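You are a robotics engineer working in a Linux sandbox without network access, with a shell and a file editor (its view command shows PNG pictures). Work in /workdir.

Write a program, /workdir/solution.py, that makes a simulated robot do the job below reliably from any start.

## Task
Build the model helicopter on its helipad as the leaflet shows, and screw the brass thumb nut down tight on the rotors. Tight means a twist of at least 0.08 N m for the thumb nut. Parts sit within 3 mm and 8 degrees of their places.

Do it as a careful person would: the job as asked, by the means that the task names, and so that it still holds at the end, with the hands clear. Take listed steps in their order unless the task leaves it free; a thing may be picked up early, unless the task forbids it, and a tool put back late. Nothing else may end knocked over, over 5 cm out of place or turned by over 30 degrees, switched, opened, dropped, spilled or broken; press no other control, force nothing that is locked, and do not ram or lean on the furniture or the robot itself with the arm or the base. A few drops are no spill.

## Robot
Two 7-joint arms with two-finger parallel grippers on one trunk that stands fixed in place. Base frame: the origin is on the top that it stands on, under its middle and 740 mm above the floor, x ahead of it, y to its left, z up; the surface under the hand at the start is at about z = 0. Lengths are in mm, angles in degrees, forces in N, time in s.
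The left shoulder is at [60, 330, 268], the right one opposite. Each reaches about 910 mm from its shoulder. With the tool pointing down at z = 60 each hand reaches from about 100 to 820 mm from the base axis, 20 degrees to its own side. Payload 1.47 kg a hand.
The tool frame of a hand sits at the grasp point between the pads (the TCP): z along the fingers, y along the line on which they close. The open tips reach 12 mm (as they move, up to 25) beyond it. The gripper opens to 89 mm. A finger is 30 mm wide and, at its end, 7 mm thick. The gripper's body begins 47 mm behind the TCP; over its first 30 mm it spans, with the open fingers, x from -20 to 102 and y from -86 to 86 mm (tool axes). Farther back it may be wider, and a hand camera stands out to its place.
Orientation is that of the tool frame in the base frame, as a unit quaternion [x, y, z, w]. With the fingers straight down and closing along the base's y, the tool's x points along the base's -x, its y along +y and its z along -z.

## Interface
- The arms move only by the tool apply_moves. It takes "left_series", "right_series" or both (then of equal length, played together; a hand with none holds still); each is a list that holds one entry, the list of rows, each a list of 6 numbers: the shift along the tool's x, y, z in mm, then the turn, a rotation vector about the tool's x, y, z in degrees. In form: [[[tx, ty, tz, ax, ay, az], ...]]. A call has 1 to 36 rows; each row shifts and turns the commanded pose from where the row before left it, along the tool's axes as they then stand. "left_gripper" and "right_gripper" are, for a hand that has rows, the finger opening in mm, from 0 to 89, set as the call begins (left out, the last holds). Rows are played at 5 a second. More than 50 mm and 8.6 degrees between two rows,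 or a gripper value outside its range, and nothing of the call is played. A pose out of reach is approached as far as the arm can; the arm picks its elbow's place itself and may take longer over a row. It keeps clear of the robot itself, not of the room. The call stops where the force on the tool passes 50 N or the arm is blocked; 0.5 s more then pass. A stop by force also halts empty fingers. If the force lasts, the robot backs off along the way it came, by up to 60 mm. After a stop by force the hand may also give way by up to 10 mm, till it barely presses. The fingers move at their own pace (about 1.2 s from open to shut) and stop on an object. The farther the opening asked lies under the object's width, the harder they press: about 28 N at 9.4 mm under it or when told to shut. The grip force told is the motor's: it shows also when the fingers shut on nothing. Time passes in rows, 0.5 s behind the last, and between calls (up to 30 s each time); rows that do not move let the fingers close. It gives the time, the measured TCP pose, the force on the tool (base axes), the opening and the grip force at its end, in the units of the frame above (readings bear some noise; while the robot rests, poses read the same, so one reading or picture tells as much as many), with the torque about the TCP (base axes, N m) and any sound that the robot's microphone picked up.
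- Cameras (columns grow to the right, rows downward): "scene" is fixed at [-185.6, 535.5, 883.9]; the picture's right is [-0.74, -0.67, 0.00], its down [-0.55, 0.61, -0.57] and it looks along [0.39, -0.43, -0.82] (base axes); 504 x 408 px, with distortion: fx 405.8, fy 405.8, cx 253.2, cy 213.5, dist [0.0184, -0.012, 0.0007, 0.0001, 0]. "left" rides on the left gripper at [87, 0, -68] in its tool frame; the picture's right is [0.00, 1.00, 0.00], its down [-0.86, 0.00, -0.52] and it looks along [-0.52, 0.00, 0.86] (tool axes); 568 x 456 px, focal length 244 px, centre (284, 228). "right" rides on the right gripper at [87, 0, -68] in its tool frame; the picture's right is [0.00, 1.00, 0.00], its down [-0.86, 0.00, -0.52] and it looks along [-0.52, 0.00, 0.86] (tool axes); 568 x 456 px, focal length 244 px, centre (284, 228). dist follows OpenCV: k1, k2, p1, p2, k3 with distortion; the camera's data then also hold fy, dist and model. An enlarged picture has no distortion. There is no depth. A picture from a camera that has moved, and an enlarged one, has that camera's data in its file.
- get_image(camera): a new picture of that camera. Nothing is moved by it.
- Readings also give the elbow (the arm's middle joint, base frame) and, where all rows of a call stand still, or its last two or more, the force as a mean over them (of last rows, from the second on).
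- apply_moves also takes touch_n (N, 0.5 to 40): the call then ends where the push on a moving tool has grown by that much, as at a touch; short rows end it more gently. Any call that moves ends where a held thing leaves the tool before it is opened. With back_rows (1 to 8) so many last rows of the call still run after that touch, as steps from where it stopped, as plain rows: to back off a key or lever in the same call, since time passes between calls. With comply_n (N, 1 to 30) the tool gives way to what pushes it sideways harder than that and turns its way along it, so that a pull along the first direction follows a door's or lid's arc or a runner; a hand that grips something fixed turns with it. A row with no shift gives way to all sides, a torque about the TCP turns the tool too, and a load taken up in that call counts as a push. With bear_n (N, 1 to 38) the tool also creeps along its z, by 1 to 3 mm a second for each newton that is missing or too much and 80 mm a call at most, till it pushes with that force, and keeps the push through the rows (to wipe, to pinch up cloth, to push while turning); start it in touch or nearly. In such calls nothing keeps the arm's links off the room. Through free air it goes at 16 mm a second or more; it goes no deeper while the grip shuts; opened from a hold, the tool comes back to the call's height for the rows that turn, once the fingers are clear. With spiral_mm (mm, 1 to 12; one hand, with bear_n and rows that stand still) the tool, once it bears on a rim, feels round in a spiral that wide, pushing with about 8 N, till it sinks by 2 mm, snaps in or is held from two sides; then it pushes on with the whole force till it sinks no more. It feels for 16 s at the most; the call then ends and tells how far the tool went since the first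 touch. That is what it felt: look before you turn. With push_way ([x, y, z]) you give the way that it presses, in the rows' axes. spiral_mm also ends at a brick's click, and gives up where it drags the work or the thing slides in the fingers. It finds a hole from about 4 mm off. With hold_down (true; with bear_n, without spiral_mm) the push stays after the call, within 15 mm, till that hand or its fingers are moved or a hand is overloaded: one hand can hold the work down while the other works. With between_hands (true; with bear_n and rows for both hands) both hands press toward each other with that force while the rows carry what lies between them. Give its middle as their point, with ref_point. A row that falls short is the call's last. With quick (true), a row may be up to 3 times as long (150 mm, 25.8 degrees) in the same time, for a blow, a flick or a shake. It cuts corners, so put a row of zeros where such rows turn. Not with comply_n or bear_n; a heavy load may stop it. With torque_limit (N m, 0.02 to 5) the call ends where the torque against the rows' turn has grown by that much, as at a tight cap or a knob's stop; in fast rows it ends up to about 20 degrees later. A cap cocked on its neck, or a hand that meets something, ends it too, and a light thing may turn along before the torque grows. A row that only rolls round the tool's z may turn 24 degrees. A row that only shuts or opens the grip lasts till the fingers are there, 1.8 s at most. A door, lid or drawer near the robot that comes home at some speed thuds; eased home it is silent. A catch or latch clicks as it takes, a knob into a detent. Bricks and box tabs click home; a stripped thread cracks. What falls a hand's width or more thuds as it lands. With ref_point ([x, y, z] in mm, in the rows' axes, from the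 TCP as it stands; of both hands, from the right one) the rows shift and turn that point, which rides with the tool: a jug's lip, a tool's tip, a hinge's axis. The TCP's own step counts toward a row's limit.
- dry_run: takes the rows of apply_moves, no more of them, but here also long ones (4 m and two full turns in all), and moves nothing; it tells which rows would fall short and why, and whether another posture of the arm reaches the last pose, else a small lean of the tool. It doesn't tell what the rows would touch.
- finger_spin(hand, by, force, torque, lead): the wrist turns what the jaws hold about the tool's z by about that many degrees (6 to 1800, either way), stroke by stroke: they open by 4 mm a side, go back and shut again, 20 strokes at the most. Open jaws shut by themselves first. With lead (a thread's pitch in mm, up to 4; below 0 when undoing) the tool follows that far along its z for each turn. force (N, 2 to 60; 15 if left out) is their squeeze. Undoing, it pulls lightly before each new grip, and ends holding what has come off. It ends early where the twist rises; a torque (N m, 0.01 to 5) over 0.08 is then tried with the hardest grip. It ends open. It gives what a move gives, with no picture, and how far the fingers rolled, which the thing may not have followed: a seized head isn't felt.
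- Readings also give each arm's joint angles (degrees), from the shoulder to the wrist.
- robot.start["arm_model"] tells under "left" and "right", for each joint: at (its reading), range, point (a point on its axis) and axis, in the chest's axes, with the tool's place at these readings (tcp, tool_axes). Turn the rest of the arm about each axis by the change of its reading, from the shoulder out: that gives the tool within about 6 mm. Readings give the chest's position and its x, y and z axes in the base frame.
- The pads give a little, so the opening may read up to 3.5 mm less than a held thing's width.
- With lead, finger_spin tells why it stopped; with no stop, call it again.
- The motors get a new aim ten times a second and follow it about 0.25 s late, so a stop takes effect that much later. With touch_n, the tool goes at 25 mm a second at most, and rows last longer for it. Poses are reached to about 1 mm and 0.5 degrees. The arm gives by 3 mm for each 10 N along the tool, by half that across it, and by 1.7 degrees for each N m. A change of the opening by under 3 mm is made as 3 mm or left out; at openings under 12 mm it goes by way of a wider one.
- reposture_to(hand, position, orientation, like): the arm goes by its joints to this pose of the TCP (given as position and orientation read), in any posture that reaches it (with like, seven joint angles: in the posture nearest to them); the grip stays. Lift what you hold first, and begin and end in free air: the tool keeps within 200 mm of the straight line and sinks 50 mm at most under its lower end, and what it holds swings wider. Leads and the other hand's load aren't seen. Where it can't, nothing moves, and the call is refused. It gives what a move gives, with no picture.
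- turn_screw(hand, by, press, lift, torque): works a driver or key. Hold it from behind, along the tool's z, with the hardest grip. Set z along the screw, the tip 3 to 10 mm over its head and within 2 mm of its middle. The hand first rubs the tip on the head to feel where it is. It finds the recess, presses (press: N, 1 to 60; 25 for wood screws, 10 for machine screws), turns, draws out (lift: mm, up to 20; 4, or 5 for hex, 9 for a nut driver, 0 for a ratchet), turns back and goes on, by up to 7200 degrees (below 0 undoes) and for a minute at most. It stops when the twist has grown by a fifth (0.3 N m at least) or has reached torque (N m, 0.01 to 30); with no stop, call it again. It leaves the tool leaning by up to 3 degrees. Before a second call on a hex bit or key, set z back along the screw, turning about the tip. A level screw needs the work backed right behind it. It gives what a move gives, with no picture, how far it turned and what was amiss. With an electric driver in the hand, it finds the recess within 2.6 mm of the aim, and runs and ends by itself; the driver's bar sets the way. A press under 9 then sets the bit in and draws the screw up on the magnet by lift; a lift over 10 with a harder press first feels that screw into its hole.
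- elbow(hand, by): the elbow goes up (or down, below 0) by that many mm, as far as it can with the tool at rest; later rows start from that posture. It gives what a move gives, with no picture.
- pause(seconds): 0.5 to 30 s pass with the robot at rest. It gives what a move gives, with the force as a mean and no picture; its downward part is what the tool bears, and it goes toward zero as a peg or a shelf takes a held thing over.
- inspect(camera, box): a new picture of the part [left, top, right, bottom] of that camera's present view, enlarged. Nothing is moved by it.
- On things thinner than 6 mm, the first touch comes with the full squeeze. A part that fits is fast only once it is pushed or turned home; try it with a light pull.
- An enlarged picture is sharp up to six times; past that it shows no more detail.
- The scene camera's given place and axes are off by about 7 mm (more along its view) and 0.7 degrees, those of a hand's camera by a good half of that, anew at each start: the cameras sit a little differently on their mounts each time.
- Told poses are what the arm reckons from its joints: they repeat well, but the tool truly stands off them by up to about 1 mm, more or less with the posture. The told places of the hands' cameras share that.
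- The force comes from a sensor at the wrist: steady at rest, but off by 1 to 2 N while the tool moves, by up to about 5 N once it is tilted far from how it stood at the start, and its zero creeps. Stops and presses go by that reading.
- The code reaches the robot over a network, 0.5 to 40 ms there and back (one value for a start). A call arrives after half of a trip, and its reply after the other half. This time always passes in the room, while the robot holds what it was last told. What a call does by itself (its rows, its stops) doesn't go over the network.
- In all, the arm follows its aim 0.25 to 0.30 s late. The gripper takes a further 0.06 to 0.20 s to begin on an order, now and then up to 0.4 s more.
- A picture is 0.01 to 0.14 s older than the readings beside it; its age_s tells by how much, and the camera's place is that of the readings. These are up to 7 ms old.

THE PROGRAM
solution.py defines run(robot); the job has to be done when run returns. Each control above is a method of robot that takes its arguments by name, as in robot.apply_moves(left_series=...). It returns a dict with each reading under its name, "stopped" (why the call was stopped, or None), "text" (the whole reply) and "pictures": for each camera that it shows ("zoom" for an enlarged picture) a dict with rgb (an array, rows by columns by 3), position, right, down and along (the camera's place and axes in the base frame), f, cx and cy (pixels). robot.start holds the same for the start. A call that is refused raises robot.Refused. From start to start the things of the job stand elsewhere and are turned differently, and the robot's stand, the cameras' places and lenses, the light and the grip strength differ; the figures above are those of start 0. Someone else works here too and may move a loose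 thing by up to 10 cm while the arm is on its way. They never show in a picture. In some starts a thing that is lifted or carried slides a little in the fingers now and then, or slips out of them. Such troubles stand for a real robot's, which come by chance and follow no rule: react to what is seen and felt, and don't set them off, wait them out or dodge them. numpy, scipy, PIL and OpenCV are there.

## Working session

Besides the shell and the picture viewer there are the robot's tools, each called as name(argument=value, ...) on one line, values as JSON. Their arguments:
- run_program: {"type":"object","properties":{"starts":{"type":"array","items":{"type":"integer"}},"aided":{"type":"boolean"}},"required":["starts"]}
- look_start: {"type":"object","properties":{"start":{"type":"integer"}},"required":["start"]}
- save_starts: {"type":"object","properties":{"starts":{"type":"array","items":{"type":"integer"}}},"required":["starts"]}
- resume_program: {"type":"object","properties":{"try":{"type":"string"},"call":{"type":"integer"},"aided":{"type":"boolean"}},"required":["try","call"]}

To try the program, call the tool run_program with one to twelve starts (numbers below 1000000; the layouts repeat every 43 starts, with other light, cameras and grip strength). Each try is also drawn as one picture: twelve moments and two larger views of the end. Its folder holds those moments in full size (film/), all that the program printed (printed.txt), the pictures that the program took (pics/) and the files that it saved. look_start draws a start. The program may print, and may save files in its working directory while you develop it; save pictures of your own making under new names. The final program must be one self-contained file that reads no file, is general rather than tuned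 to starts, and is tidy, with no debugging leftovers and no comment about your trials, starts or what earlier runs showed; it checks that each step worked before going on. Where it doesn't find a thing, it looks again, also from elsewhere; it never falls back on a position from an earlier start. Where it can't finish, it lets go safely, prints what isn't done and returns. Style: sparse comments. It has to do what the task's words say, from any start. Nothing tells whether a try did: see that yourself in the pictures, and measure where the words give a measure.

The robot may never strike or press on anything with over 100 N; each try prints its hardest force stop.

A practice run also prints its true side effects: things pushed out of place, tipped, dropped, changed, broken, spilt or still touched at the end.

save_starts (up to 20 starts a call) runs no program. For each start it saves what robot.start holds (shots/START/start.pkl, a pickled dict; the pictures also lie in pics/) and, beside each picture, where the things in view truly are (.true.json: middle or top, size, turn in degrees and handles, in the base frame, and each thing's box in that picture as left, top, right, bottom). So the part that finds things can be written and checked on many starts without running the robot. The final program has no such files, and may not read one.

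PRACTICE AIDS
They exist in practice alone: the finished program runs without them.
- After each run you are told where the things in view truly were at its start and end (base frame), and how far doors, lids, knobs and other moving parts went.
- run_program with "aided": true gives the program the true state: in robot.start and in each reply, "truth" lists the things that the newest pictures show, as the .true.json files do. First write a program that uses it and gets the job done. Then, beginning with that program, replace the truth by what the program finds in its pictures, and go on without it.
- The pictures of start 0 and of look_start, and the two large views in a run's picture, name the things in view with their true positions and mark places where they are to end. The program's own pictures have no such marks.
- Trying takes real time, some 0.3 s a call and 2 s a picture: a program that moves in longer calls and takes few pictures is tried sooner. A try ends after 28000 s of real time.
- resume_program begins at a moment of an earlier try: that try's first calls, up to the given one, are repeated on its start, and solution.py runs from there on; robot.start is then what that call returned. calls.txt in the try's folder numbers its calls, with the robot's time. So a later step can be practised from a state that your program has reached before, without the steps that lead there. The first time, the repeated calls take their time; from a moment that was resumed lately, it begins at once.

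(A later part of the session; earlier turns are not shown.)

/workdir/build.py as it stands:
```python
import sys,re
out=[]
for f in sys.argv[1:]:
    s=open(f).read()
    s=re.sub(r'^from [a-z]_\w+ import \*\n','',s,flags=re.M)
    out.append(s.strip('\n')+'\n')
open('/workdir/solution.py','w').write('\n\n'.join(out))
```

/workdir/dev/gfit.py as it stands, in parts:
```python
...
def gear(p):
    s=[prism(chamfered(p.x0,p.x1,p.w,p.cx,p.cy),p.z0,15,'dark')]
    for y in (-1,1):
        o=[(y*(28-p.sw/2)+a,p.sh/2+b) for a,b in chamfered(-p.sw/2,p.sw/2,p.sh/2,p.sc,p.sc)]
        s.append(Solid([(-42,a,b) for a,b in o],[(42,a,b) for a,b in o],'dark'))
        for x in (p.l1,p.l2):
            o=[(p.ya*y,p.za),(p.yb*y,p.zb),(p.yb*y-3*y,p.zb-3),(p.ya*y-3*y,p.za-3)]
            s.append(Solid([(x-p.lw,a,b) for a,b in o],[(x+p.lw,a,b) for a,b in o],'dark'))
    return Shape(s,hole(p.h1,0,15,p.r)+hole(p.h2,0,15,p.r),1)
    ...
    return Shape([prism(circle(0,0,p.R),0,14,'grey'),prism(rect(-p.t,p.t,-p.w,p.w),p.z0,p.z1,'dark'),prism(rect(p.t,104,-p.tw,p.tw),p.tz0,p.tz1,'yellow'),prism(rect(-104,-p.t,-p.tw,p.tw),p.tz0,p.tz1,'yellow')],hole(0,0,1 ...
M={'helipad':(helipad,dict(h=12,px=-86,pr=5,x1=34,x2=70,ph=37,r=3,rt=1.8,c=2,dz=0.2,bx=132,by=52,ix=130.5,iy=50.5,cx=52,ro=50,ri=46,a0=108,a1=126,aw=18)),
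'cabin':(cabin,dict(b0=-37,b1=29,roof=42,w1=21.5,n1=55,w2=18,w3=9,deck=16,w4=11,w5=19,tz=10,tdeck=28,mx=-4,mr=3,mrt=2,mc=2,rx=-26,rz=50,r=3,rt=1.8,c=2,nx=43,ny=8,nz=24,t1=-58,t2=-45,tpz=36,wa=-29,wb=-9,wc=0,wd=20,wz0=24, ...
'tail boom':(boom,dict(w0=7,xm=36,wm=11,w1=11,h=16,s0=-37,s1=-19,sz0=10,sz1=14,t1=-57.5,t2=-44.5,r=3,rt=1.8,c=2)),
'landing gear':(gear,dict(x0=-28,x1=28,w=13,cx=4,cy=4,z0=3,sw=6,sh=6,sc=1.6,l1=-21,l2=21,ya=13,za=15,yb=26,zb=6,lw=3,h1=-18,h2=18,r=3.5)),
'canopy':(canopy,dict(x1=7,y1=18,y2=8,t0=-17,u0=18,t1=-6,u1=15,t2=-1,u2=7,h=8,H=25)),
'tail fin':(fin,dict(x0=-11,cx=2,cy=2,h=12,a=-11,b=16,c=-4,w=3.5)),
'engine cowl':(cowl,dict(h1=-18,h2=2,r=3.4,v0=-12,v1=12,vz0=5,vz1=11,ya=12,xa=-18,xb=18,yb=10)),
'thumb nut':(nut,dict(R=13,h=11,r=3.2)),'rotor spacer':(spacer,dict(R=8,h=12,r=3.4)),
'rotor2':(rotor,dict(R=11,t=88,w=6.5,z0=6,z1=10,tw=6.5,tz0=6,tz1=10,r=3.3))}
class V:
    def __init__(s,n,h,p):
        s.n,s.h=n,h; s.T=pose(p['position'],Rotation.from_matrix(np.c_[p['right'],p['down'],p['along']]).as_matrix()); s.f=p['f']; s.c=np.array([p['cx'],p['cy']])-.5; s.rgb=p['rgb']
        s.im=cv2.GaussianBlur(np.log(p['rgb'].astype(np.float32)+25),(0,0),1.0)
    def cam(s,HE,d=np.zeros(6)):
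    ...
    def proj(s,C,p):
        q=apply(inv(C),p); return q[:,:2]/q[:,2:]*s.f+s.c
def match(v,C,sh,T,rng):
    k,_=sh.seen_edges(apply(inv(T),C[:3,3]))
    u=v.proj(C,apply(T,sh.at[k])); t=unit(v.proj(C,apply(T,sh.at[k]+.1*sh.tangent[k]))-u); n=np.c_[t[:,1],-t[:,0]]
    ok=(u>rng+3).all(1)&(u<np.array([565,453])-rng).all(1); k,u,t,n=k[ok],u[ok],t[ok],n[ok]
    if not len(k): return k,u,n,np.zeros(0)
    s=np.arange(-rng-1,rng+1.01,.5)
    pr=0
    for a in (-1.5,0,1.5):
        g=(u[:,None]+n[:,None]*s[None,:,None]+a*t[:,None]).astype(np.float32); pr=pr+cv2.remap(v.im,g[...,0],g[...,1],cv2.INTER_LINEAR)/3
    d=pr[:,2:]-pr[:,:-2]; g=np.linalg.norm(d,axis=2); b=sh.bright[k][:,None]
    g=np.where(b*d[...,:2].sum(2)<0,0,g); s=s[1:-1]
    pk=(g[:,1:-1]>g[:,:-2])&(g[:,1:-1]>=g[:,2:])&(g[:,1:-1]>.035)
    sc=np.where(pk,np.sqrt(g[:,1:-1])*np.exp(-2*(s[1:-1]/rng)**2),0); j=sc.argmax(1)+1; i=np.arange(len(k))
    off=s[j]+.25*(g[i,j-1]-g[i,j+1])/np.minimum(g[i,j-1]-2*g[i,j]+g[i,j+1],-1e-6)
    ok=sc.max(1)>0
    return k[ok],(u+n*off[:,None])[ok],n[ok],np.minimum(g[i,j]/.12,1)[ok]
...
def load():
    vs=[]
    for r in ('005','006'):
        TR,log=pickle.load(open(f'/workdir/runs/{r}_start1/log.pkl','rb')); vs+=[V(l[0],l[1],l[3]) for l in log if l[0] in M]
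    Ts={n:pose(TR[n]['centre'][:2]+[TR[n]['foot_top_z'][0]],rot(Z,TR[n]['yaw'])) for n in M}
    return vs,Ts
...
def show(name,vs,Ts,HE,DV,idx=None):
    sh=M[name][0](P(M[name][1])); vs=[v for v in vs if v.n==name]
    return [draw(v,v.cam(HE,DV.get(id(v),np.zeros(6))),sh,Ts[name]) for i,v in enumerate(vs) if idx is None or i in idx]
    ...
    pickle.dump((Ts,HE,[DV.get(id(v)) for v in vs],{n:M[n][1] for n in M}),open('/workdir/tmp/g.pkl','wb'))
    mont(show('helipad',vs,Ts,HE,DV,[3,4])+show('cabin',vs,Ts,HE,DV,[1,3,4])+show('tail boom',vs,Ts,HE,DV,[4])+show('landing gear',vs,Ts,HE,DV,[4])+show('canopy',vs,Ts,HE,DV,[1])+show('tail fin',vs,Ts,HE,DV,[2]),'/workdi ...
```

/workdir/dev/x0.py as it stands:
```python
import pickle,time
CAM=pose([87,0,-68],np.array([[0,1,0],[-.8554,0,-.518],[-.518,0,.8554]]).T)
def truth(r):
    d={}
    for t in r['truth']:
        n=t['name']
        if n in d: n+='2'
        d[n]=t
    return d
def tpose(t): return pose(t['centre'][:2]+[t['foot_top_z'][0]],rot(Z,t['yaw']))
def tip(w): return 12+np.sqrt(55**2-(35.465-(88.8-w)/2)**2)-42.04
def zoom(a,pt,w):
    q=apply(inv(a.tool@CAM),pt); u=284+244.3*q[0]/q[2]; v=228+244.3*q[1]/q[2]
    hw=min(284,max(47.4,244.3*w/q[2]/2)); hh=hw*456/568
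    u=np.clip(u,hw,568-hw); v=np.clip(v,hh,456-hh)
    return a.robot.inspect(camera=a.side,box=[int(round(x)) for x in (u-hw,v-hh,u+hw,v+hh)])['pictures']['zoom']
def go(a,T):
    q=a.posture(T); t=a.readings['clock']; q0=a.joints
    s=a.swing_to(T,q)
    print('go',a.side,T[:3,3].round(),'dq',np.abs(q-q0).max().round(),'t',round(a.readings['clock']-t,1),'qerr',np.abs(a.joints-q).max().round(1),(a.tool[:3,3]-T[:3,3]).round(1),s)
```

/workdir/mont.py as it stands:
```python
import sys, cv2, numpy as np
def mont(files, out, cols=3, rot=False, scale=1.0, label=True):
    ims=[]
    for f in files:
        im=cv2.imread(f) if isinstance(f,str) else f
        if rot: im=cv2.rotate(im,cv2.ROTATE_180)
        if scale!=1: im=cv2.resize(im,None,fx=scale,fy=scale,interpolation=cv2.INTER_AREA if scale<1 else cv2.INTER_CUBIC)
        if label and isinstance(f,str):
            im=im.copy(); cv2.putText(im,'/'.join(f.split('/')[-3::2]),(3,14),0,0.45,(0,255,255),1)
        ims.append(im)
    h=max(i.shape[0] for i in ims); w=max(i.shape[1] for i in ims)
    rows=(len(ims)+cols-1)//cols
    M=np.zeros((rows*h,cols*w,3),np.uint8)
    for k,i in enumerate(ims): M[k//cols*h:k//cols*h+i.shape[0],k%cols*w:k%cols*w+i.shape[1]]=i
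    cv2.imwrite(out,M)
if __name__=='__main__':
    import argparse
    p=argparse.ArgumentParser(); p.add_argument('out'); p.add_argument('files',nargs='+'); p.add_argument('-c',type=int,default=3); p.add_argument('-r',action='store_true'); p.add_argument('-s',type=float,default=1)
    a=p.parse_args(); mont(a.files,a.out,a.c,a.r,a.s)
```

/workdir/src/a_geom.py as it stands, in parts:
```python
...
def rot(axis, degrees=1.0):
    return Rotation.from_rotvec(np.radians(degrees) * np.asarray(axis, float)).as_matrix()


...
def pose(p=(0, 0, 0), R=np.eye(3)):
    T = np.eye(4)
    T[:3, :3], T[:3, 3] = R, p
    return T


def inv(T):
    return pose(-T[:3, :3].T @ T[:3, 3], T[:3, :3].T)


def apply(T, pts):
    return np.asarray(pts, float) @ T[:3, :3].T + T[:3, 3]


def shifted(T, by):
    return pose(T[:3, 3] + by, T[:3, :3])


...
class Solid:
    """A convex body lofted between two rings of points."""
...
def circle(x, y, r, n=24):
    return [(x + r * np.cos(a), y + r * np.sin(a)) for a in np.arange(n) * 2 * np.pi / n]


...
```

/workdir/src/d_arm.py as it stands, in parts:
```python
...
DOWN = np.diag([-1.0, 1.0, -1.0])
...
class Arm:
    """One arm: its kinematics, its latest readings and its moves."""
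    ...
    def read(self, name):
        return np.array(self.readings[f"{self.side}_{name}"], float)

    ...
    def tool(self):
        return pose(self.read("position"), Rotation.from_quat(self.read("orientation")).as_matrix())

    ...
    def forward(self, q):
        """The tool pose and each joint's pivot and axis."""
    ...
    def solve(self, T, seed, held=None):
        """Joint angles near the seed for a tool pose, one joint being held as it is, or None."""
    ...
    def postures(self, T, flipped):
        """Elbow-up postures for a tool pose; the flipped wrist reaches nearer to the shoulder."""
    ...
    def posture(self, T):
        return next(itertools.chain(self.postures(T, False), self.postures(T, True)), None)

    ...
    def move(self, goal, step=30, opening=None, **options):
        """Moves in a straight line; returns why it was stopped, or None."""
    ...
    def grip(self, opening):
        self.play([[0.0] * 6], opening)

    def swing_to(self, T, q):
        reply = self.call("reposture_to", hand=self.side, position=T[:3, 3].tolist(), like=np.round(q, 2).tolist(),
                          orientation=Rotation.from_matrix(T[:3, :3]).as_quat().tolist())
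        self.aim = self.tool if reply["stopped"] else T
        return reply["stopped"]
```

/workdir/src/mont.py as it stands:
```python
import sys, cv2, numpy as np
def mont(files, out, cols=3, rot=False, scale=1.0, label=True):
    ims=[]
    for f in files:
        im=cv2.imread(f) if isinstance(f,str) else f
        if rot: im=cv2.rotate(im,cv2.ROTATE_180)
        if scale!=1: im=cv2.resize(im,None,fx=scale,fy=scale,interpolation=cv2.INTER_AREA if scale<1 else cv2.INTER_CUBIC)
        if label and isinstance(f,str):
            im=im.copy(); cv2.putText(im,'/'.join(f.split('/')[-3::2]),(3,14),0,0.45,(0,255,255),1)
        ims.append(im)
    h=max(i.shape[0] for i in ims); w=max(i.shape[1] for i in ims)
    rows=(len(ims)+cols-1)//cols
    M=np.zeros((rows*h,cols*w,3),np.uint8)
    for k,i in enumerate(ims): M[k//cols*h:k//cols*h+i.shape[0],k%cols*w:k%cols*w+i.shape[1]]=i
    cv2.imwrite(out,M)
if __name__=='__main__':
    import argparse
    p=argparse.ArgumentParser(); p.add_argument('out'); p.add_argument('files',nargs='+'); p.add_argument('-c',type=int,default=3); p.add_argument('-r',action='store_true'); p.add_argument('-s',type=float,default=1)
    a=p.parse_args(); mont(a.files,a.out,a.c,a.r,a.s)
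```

View /workdir/tmp/a.png

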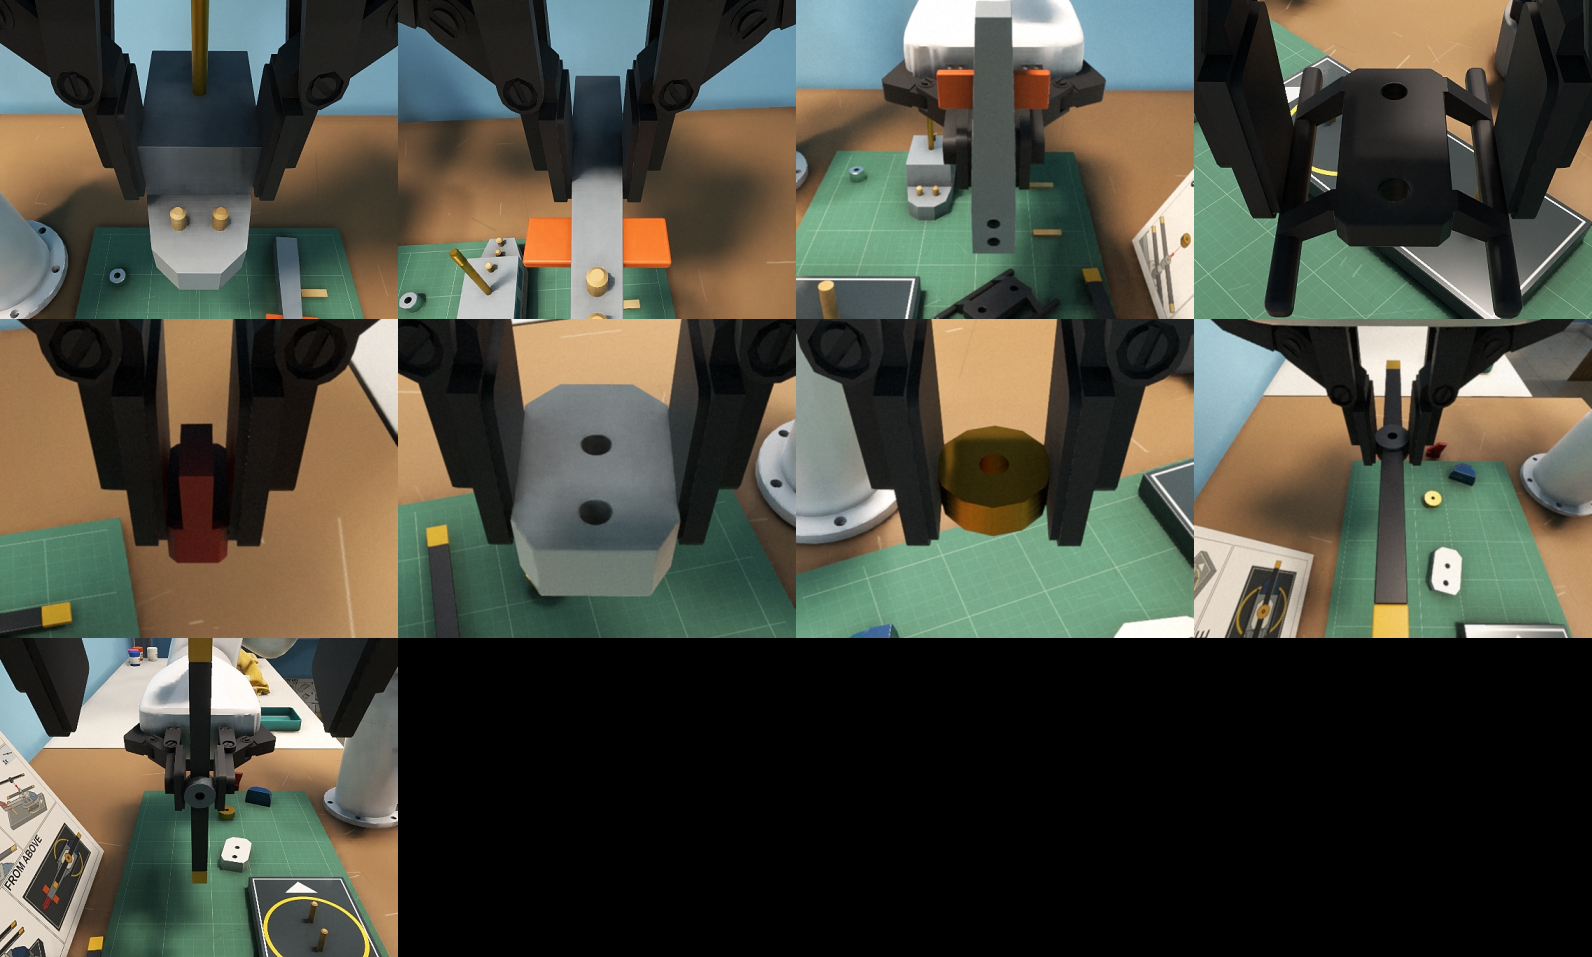

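```bash
cd /workdir; cat > t1.py <<'EOF'
def run(robot):
    rd=dict(robot.start); L,R=Arm(robot,'left',rd),Arm(robot,'right',rd); T=truth(robot.start); log=[]
    def chunk(a,T1,q1=None):
        q0=a.joints; q1=a.posture(T1) if q1 is None else q1
        n=int(np.ceil(np.abs(q1-q0)[:6].max()/50))
        for i in range(1,n):
            q=q0+(q1-q0)*i/n; F=a.forward(q)[0]; print('   via',F[:3,3].round()); a.swing_to(F,q)
        a.swing_to(T1,q1)
    go(R,pose([330,-230,280],rot(Z,-90)@DOWN))
    for n,a,w,gx,gz in (('cabin',L,44,22,22),('canopy',L,40,-4,2),('tail fin',L,14,3,3),('thumb nut',L,26,0,2),('landing gear',L,56,0,1.5)):
        b=R; s=1
        P=tpose(T[n])
        opts=[P@pose([gx,0,gz+tip(w)],rot(Z,y)@DOWN) for y in ((180,) if n=='cabin' else (0,180))]
        G=[g for g in opts if a.posture(g) is not None][0]
        qg=a.posture(G); H=shifted(G,Z*220); qh=next(a.postures(H,qg[5]<0)); print(n,qg.round(),qh.round())
        go(b,pose([330,-430,280],rot(Z,90)@DOWN))
        chunk(a,H,qh)
        a.grip(w+16); a.move(shifted(G,Z*20)); print(a.move(G,10),a.joints); a.grip(0)
        a.move(H)
        S=min([pose([330,s*40,260],rot(X,-s*80)@rot(Z,y)@DOWN) for y in (90,-90)],key=lambda S:1e3 if a.posture(S) is None else np.abs(a.posture(S)-qh).max())
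        try:
            chunk(a,S)
            p=apply(S@inv(G)@P,[0,0,0])
            Rc=rot(Z,s*90)@rot(Y,-30)@DOWN
            C=pose(p-Rc@CAM[:3,2]*240,Rc@CAM[:3,:3])
            go(b,C@inv(CAM))
            log.append((n+' under',b.side,b.tool,zoom(b,p,T[n]['size'][0]*1.2+20),a.tool@inv(G)@P))
            go(b,pose([330,-430,280],rot(Z,90)@DOWN))
            chunk(a,H,qh)
        except robot.Refused as e: print('refused',e); a.move(H)
        a.move(shifted(G,Z*10)); a.move(shifted(G,-Z*3),3,touch_n=4); a.grip(w+16); a.move(H)
        pickle.dump((T,log),open('log.pkl','wb'))
EOF
python3 build.py src/a_geom.py src/d_arm.py dev/x0.py t1.py
```

```text
(no output)
```

run_program(starts=[3], aided=true)

```text
start 3: the program ran to its end; ended at 153 s after 93 calls; force stops 0; side effects: none; picture: runs/010_start3/film.png
truly, at the start (base frame, mm): helipad middle [191.0, 150.0, 34.0], turned -32.0 degrees; landing gear middle [350.0, 343.0, 16.0], turned 60.0 degrees; cabin middle [337.0, 507.0, 63.0], turned -75.0 degrees; canopy middle [227.0, -191.0, 21.0], turned 128.0 degrees; tail boom middle [428.0, 477.0, 22.0], turned 88.0 degrees; tail fin middle [267.0, 4.0, 25.0], turned -170.0 degrees; engine cowl middle [489.0, -118.0, 13.0], turned -24.0 degrees; rotor middle [400.0, 175.0, 15.0], turned -90.0 degrees; rotor middle [473.0, 71.0, 15.0], turned 87.0 degrees; rotor spacer middle [484.0, 371.0, 9.0], turned -4.0 degrees; thumb nut middle [339.0, -74.0, 15.0], turned 138.0 degrees; helicopter leaflet middle [604.0, 150.0, 133.0], turned -90.0 degrees; helicopter project board middle [335.0, 155.0, 6.0], turned -90.0 degrees
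truly, at the end (base frame, mm): helipad middle [191.0, 150.0, 34.0], turned -32.0 degrees; landing gear middle [351.0, 343.0, 16.0], turned 60.0 degrees; cabin middle [337.0, 507.0, 63.0], turned -75.0 degrees; canopy middle [227.0, -191.0, 21.0], turned 128.0 degrees; tail boom middle [428.0, 477.0, 22.0], turned 88.0 degrees; tail fin middle [268.0, 3.0, 25.0], turned -170.0 degrees; engine cowl middle [489.0, -118.0, 13.0], turned -24.0 degrees; rotor middle [400.0, 175.0, 15.0], turned -90.0 degrees; rotor middle [473.0, 71.0, 15.0], turned 87.0 degrees; rotor spacer middle [484.0, 370.0, 9.0], turned -3.0 degrees; thumb nut middle [340.0, -74.0, 15.0], turned 138.0 degrees; helicopter project board middle [335.0, 155.0, 6.0], turned -90.0 degrees; tray middle [210.0, -610.0, 15.0], turned -90.0 degrees; helicopter leaflet middle [604.0, 150.0, 133.0], turned -90.0 degrees
go right [ 330. -230.  280.] dq 67.0 t 2.1 qerr 0.3 [-0.2  0.  -0.4] None
cabin [ -29.   -7.    0.  159.    0.   28. -104.] [ -29.  -30.    0.  138.    0.   73. -104.]
go right [ 330. -430.  280.] dq 139.0 t 3.4 qerr 0.9 [-0.4 -0.4 -0.5] None
   via [228. 591. 313.]
None [ -24.4   -6.8   -4.7  158.6   -1.5   28.4 -102.8]
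   via [367. 210. 235.]
go right [ 330. -102.  331.] dq 45.0 t 1.6 qerr 1.7 [ 0.   0.2 -0.2] None
go right [ 330. -430.  280.] dq 43.0 t 1.7 qerr 0.2 [-0.2 -0.7 -0.3] None
   via [369. 211. 234.]
canopy [ 72.  31.   0. 109.   0.  40.  20.] [72. 15.  0. 94.  0. 71. 20.]
go right [ 330. -430.  280.] dq 0.0 t 0.7 qerr 0.2 [ 0.2 -0.3 -0.1] None
   via [467. 169. 287.]
None [ 70.9  30.7   1.3 109.3  -1.   40.   20.9]
   via [249. -61. 237.]
go right [330. -87. 360.] dq 47.0 t 1.6 qerr 1.7 [-0.4  0.2  0.1] None
go right [ 330. -430.  280.] dq 45.0 t 1.8 qerr 0.4 [ 0.  -0.1 -0.5] None
   via [251. -61. 238.]
tail fin [ 58.   6.   0. 147.   0.  27.  68.] [ 58. -17.   0. 130.   0.  67.  68.]
go right [ 330. -430.  280.] dq 0.0 t 0.8 qerr 0.3 [ 0.4  0.3 -0.3] None
None [ 56.3   6.7   1.6 146.4  -0.3  27.1  68.3]
   via [231.  18. 223.]
go right [330. -88. 352.] dq 47.0 t 1.6 qerr 1.5 [-0.2  0.5 -0.3] None
go right [ 330. -430.  280.] dq 45.0 t 1.8 qerr 0.4 [-0.6 -0.2 -0.1] None
   via [229.  19. 223.]
thumb nut [ 55.  22.   0. 124.   0.  34.  13.] [ 55.   3.   0. 109.   0.  68.  13.]
go right [ 330. -430.  280.] dq 0.0 t 0.8 qerr 0.3 [-0.3  0.2  0. ] None
None [ 54.1  21.9   1.3 123.9  -0.7  34.2  13.9]
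   via [280.  -8. 228.]
go right [330. -87. 356.] dq 47.0 t 1.6 qerr 1.7 [0.4 0.7 0.5] None
go right [ 330. -430.  280.] dq 45.0 t 1.8 qerr 0.5 [-0.4 -0.3  0.3] None
   via [280.  -8. 229.]
landing gear [  -3.   -8.    0.  165.    0.   22. -123.] [  -3.  -37.    0.  146.    0.   71. -123.]
go right [ 330. -430.  280.] dq 0.0 t 0.7 qerr 0.4 [-0.1  0.1 -0.1] None
None [   0.4   -7.9   -3.2  165.6   -0.6   22.2 -122.4]
   via [316. 148. 224.]
go right [330. -84. 356.] dq 48.0 t 1.8 qerr 1.7 [-0.6  0.2  0.7] None
go right [ 330. -430.  280.] dq 46.0 t 1.7 qerr 0.6 [-0.7 -0.5 -0.2] None
   via [317. 147. 224.]
```

```bash
cd /workdir; python3 - <<'EOF'
s=open('dev/gfit.py').read()
s=s.replace("s.im=cv2.GaussianBlur(np.log(p['rgb'].astype(np.float32)+25),(0,0),1.0)","s.im=cv2.GaussianBlur(p['rgb'].astype(np.float32),(0,0),0.8)")
s=s.replace("g=np.linalg.norm(d,axis=2); b=","g=np.linalg.norm(d,axis=2)/(pr.mean((1,2))[:,None]+25); b=")
s=s.replace("h=12,px=-86,pr=5,x1=34,x2=70,ph=37","h=16,px=-78,pr=5,x1=33,x2=67,ph=40").replace("bx=132,by=52,ix=130.5,iy=50.5","bx=131.5,by=51.5,ix=129.7,iy=49.7")
s=s.replace("s.append(Solid([(-42,a,b) for a,b in o],[(42,a,b) for a,b in o],'dark'))","s.append(Solid([(p.e0,a,b) for a,b in o],[(42,a,b) for a,b in o],'dark'))").replace("dict(x0=-28,x1=28,w=13,cx=4,cy=4,z0=3,","dict(e0=-42,x0=-27,x1=27,w=13,cx=4,cy=3,z0=0,").replace("h1=-18,h2=18,r=3.5","h1=-17,h2=17,r=3.3").replace("l1=-21,l2=21,ya=13,za=15,yb=26","l1=-20,l2=20,ya=14,za=15,yb=27")
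s=s.replace("h=8,H=25","h=12,H=25").replace("z0=6,z1=10,tw=6.5,tz0=6,tz1=10","z0=6.5,z1=10.5,tw=6.5,tz0=6.5,tz1=10.7").replace("dict(R=13,h=11","dict(R=13,h=13")
s=s.replace("mont(show('helipad',vs,Ts,HE,DV,[3,4])","0 and mont(show('helipad',vs,Ts,HE,DV,[3,4])")
open('dev/gfit.py','w').write(s)
EOF
python3 dev/gfit.py | grep '^  '; cat > tmp/t.py <<'EOF'
import sys,pickle; sys.path.insert(0,'dev')
from gfit import *
ims=[]
Ts,HE,_,PP=pickle.load(open('tmp/g.pkl','rb'))
for r in ('009_start1','010_start3'):
    T,log=pickle.load(open(f'runs/{r}/log.pkl','rb'))
    for l in log:
        if 'under' not in l[0]: continue
        n=l[0][:-6]; v=V(n,l[1],l[3]); P_=l[4]; sh=M[n][0](P(PP[n])); C=v.T
        for rng in (25,20,15,12,10,8,6,4,3,3):
            k,u,nn,w=match(v,C,sh,P_,rng)
            f=lambda x:np.sum((v.proj(C,apply(P_@pose(x[:3],rot(x[3:])),sh.at[k]))-u)*nn,1)
            r0=f(np.zeros(6)); J=np.array([(f(e*.01)-r0)/.01 for e in np.eye(6)]).T; x=np.zeros(6)
            for it in range(6):
                ww=w/(1+((r0+J@x)/max(.7,rng/3*.8**it))**2); x=np.linalg.solve(J.T@(J*ww[:,None])+np.eye(6)*5,-J.T@(r0*ww))
            P_=P_@pose(x[:3],rot(x[3:]))
        L=max(sh.high[0],sh.high[1],30)+4; L=min(L,72); sc=2*L/560
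        g=(np.arange(560)-279.5)*sc; gy=(np.arange(340)-169.5)*sc
        pts=np.stack(np.broadcast_arrays(g[None],gy[:,None],0.),-1); u=v.proj(C,apply(P_,pts.reshape(-1,3))).reshape(340,560,2).astype('f4')
        im=cv2.remap((255*(v.rgb[:,:,::-1]/255.)**.55).astype('u1'),u[...,0],u[...,1],cv2.INTER_CUBIC)
        gr=cv2.GaussianBlur(im.mean(2).astype('f4'),(0,0),1); out=[]
        rr=3.3/sc; yy,xx=np.mgrid[-int(rr*1.4)-1:int(rr*1.4)+2,-int(rr*1.4)-1:int(rr*1.4)+2]; d=np.hypot(xx,yy); K=((d>rr)&(d<rr*1.3))*1.; K=K/K.sum(); K2=((d<rr)&(d>rr*.7))*1.; K-=K2/K2.sum()
        S=cv2.filter2D(np.log(gr+5),-1,K); S[np.abs(gy)>(12 if n=='canopy' else 2)]=0; S[:,(g<sh.low[0]+3)|(g>sh.high[0]-3)]=0
        for _ in range(2):
            j,i=np.unravel_index(S.argmax(),S.shape); out.append((round(g[i],2),round(gy[j],2))); cv2.circle(S,(int(i),int(j)),int(2*rr),0,-1); cv2.circle(im,(int(i),int(j)),int(rr),(0,0,255),1)
        print(n,np.array(out).tolist())
        for x in range(-70,71,10): cv2.line(im,(int(x/sc+279.5),0),(int(x/sc+279.5),12 if x else 30),(0,255,255))
        ims.append(im)
mont(ims,'tmp/a.png',3)
EOF
python3 tmp/t.py
```

```text
   h=17.40 px=-78.23 pr=5.05 x1=33.19 x2=67.34 ph=41.31 r=3.01 rt=3.04 c=0.01 dz=0.29 bx=131.60 by=51.43 ix=129.95 iy=49.89 cx=52.49 ro=49.84 ri=45.98 a0=108.48 a1=126.21 aw=17.88
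   h1=-16.03 h2=3.98 r=3.32 v0=-12.26 v1=9.89 vz0=4.48 vz1=10.98 ya=11.95 xa=-18.03 xb=17.95 yb=9.03
   b0=-34.99 b1=28.98 roof=41.87 w1=22.34 n1=55.15 w2=18.08 w3=8.14 deck=15.86 w4=11.92 w5=21.63 tz=13.37 tdeck=24.06 mx=-3.06 mr=2.91 mrt=2.01 mc=1.24 rx=-23.10 rz=51.12 r=3.00 rt=1.80 c=1.53 nx=44.12 ny=8.04 nz=24.96 t1=-58.20 t2=-45.16 tpz=33.19 wa=-27.29 wb=-9.03 wc=0.84 wd=19.05 wz0=24.29 wz1=36.91 s0=-34.37 s1=28.13 sz0=10.11 sz1=16.92
   w0=6.94 xm=36.17 wm=10.94 w1=10.92 h=14.79 s0=-36.00 s1=-18.32 sz0=9.59 sz1=12.60 t1=-58.22 t2=-45.16 r=3.01 rt=1.81 c=1.49
   e0=-40.88 x0=-26.36 x1=27.50 w=12.70 cx=3.88 cy=2.54 z0=0.76 sw=5.93 sh=6.00 sc=1.45 l1=-19.54 l2=20.62 ya=14.05 za=15.00 yb=27.96 zb=5.04 lw=3.08 h1=-16.44 h2=17.64 r=3.55
   x1=7.07 y1=17.51 y2=7.99 t0=-16.84 u0=17.45 t1=-6.80 u1=15.04 t2=-2.02 u2=7.60 h=11.88 H=24.81
   x0=-11.02 cx=2.04 cy=2.10 h=11.81 a=-10.96 b=17.08 c=-2.99 w=3.05
   R=13.10 h=13.17 r=3.25
   R=8.05 h=11.49 r=3.26
   R=10.89 t=88.13 w=6.30 z0=4.29 z1=10.77 tw=6.51 tz0=10.78 tz1=10.87 r=2.98
tail boom [[44.12, -0.12], [57.12, -0.12]]
rotor2 [[-0.64, 0.13], [-19.67, -1.93]]
cabin [[-20.33, -0.12], [13.92, -0.12]]
canopy [[-2.61, -8.07], [-2.85, 7.95]]
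tail fin [[9.65, -0.06], [-3.46, 0.06]]
thumb nut [[-3.22, 0.06], [9.78, 0.18]]
landing gear [[15.85, 0.08], [-23.74, -1.89]]
```

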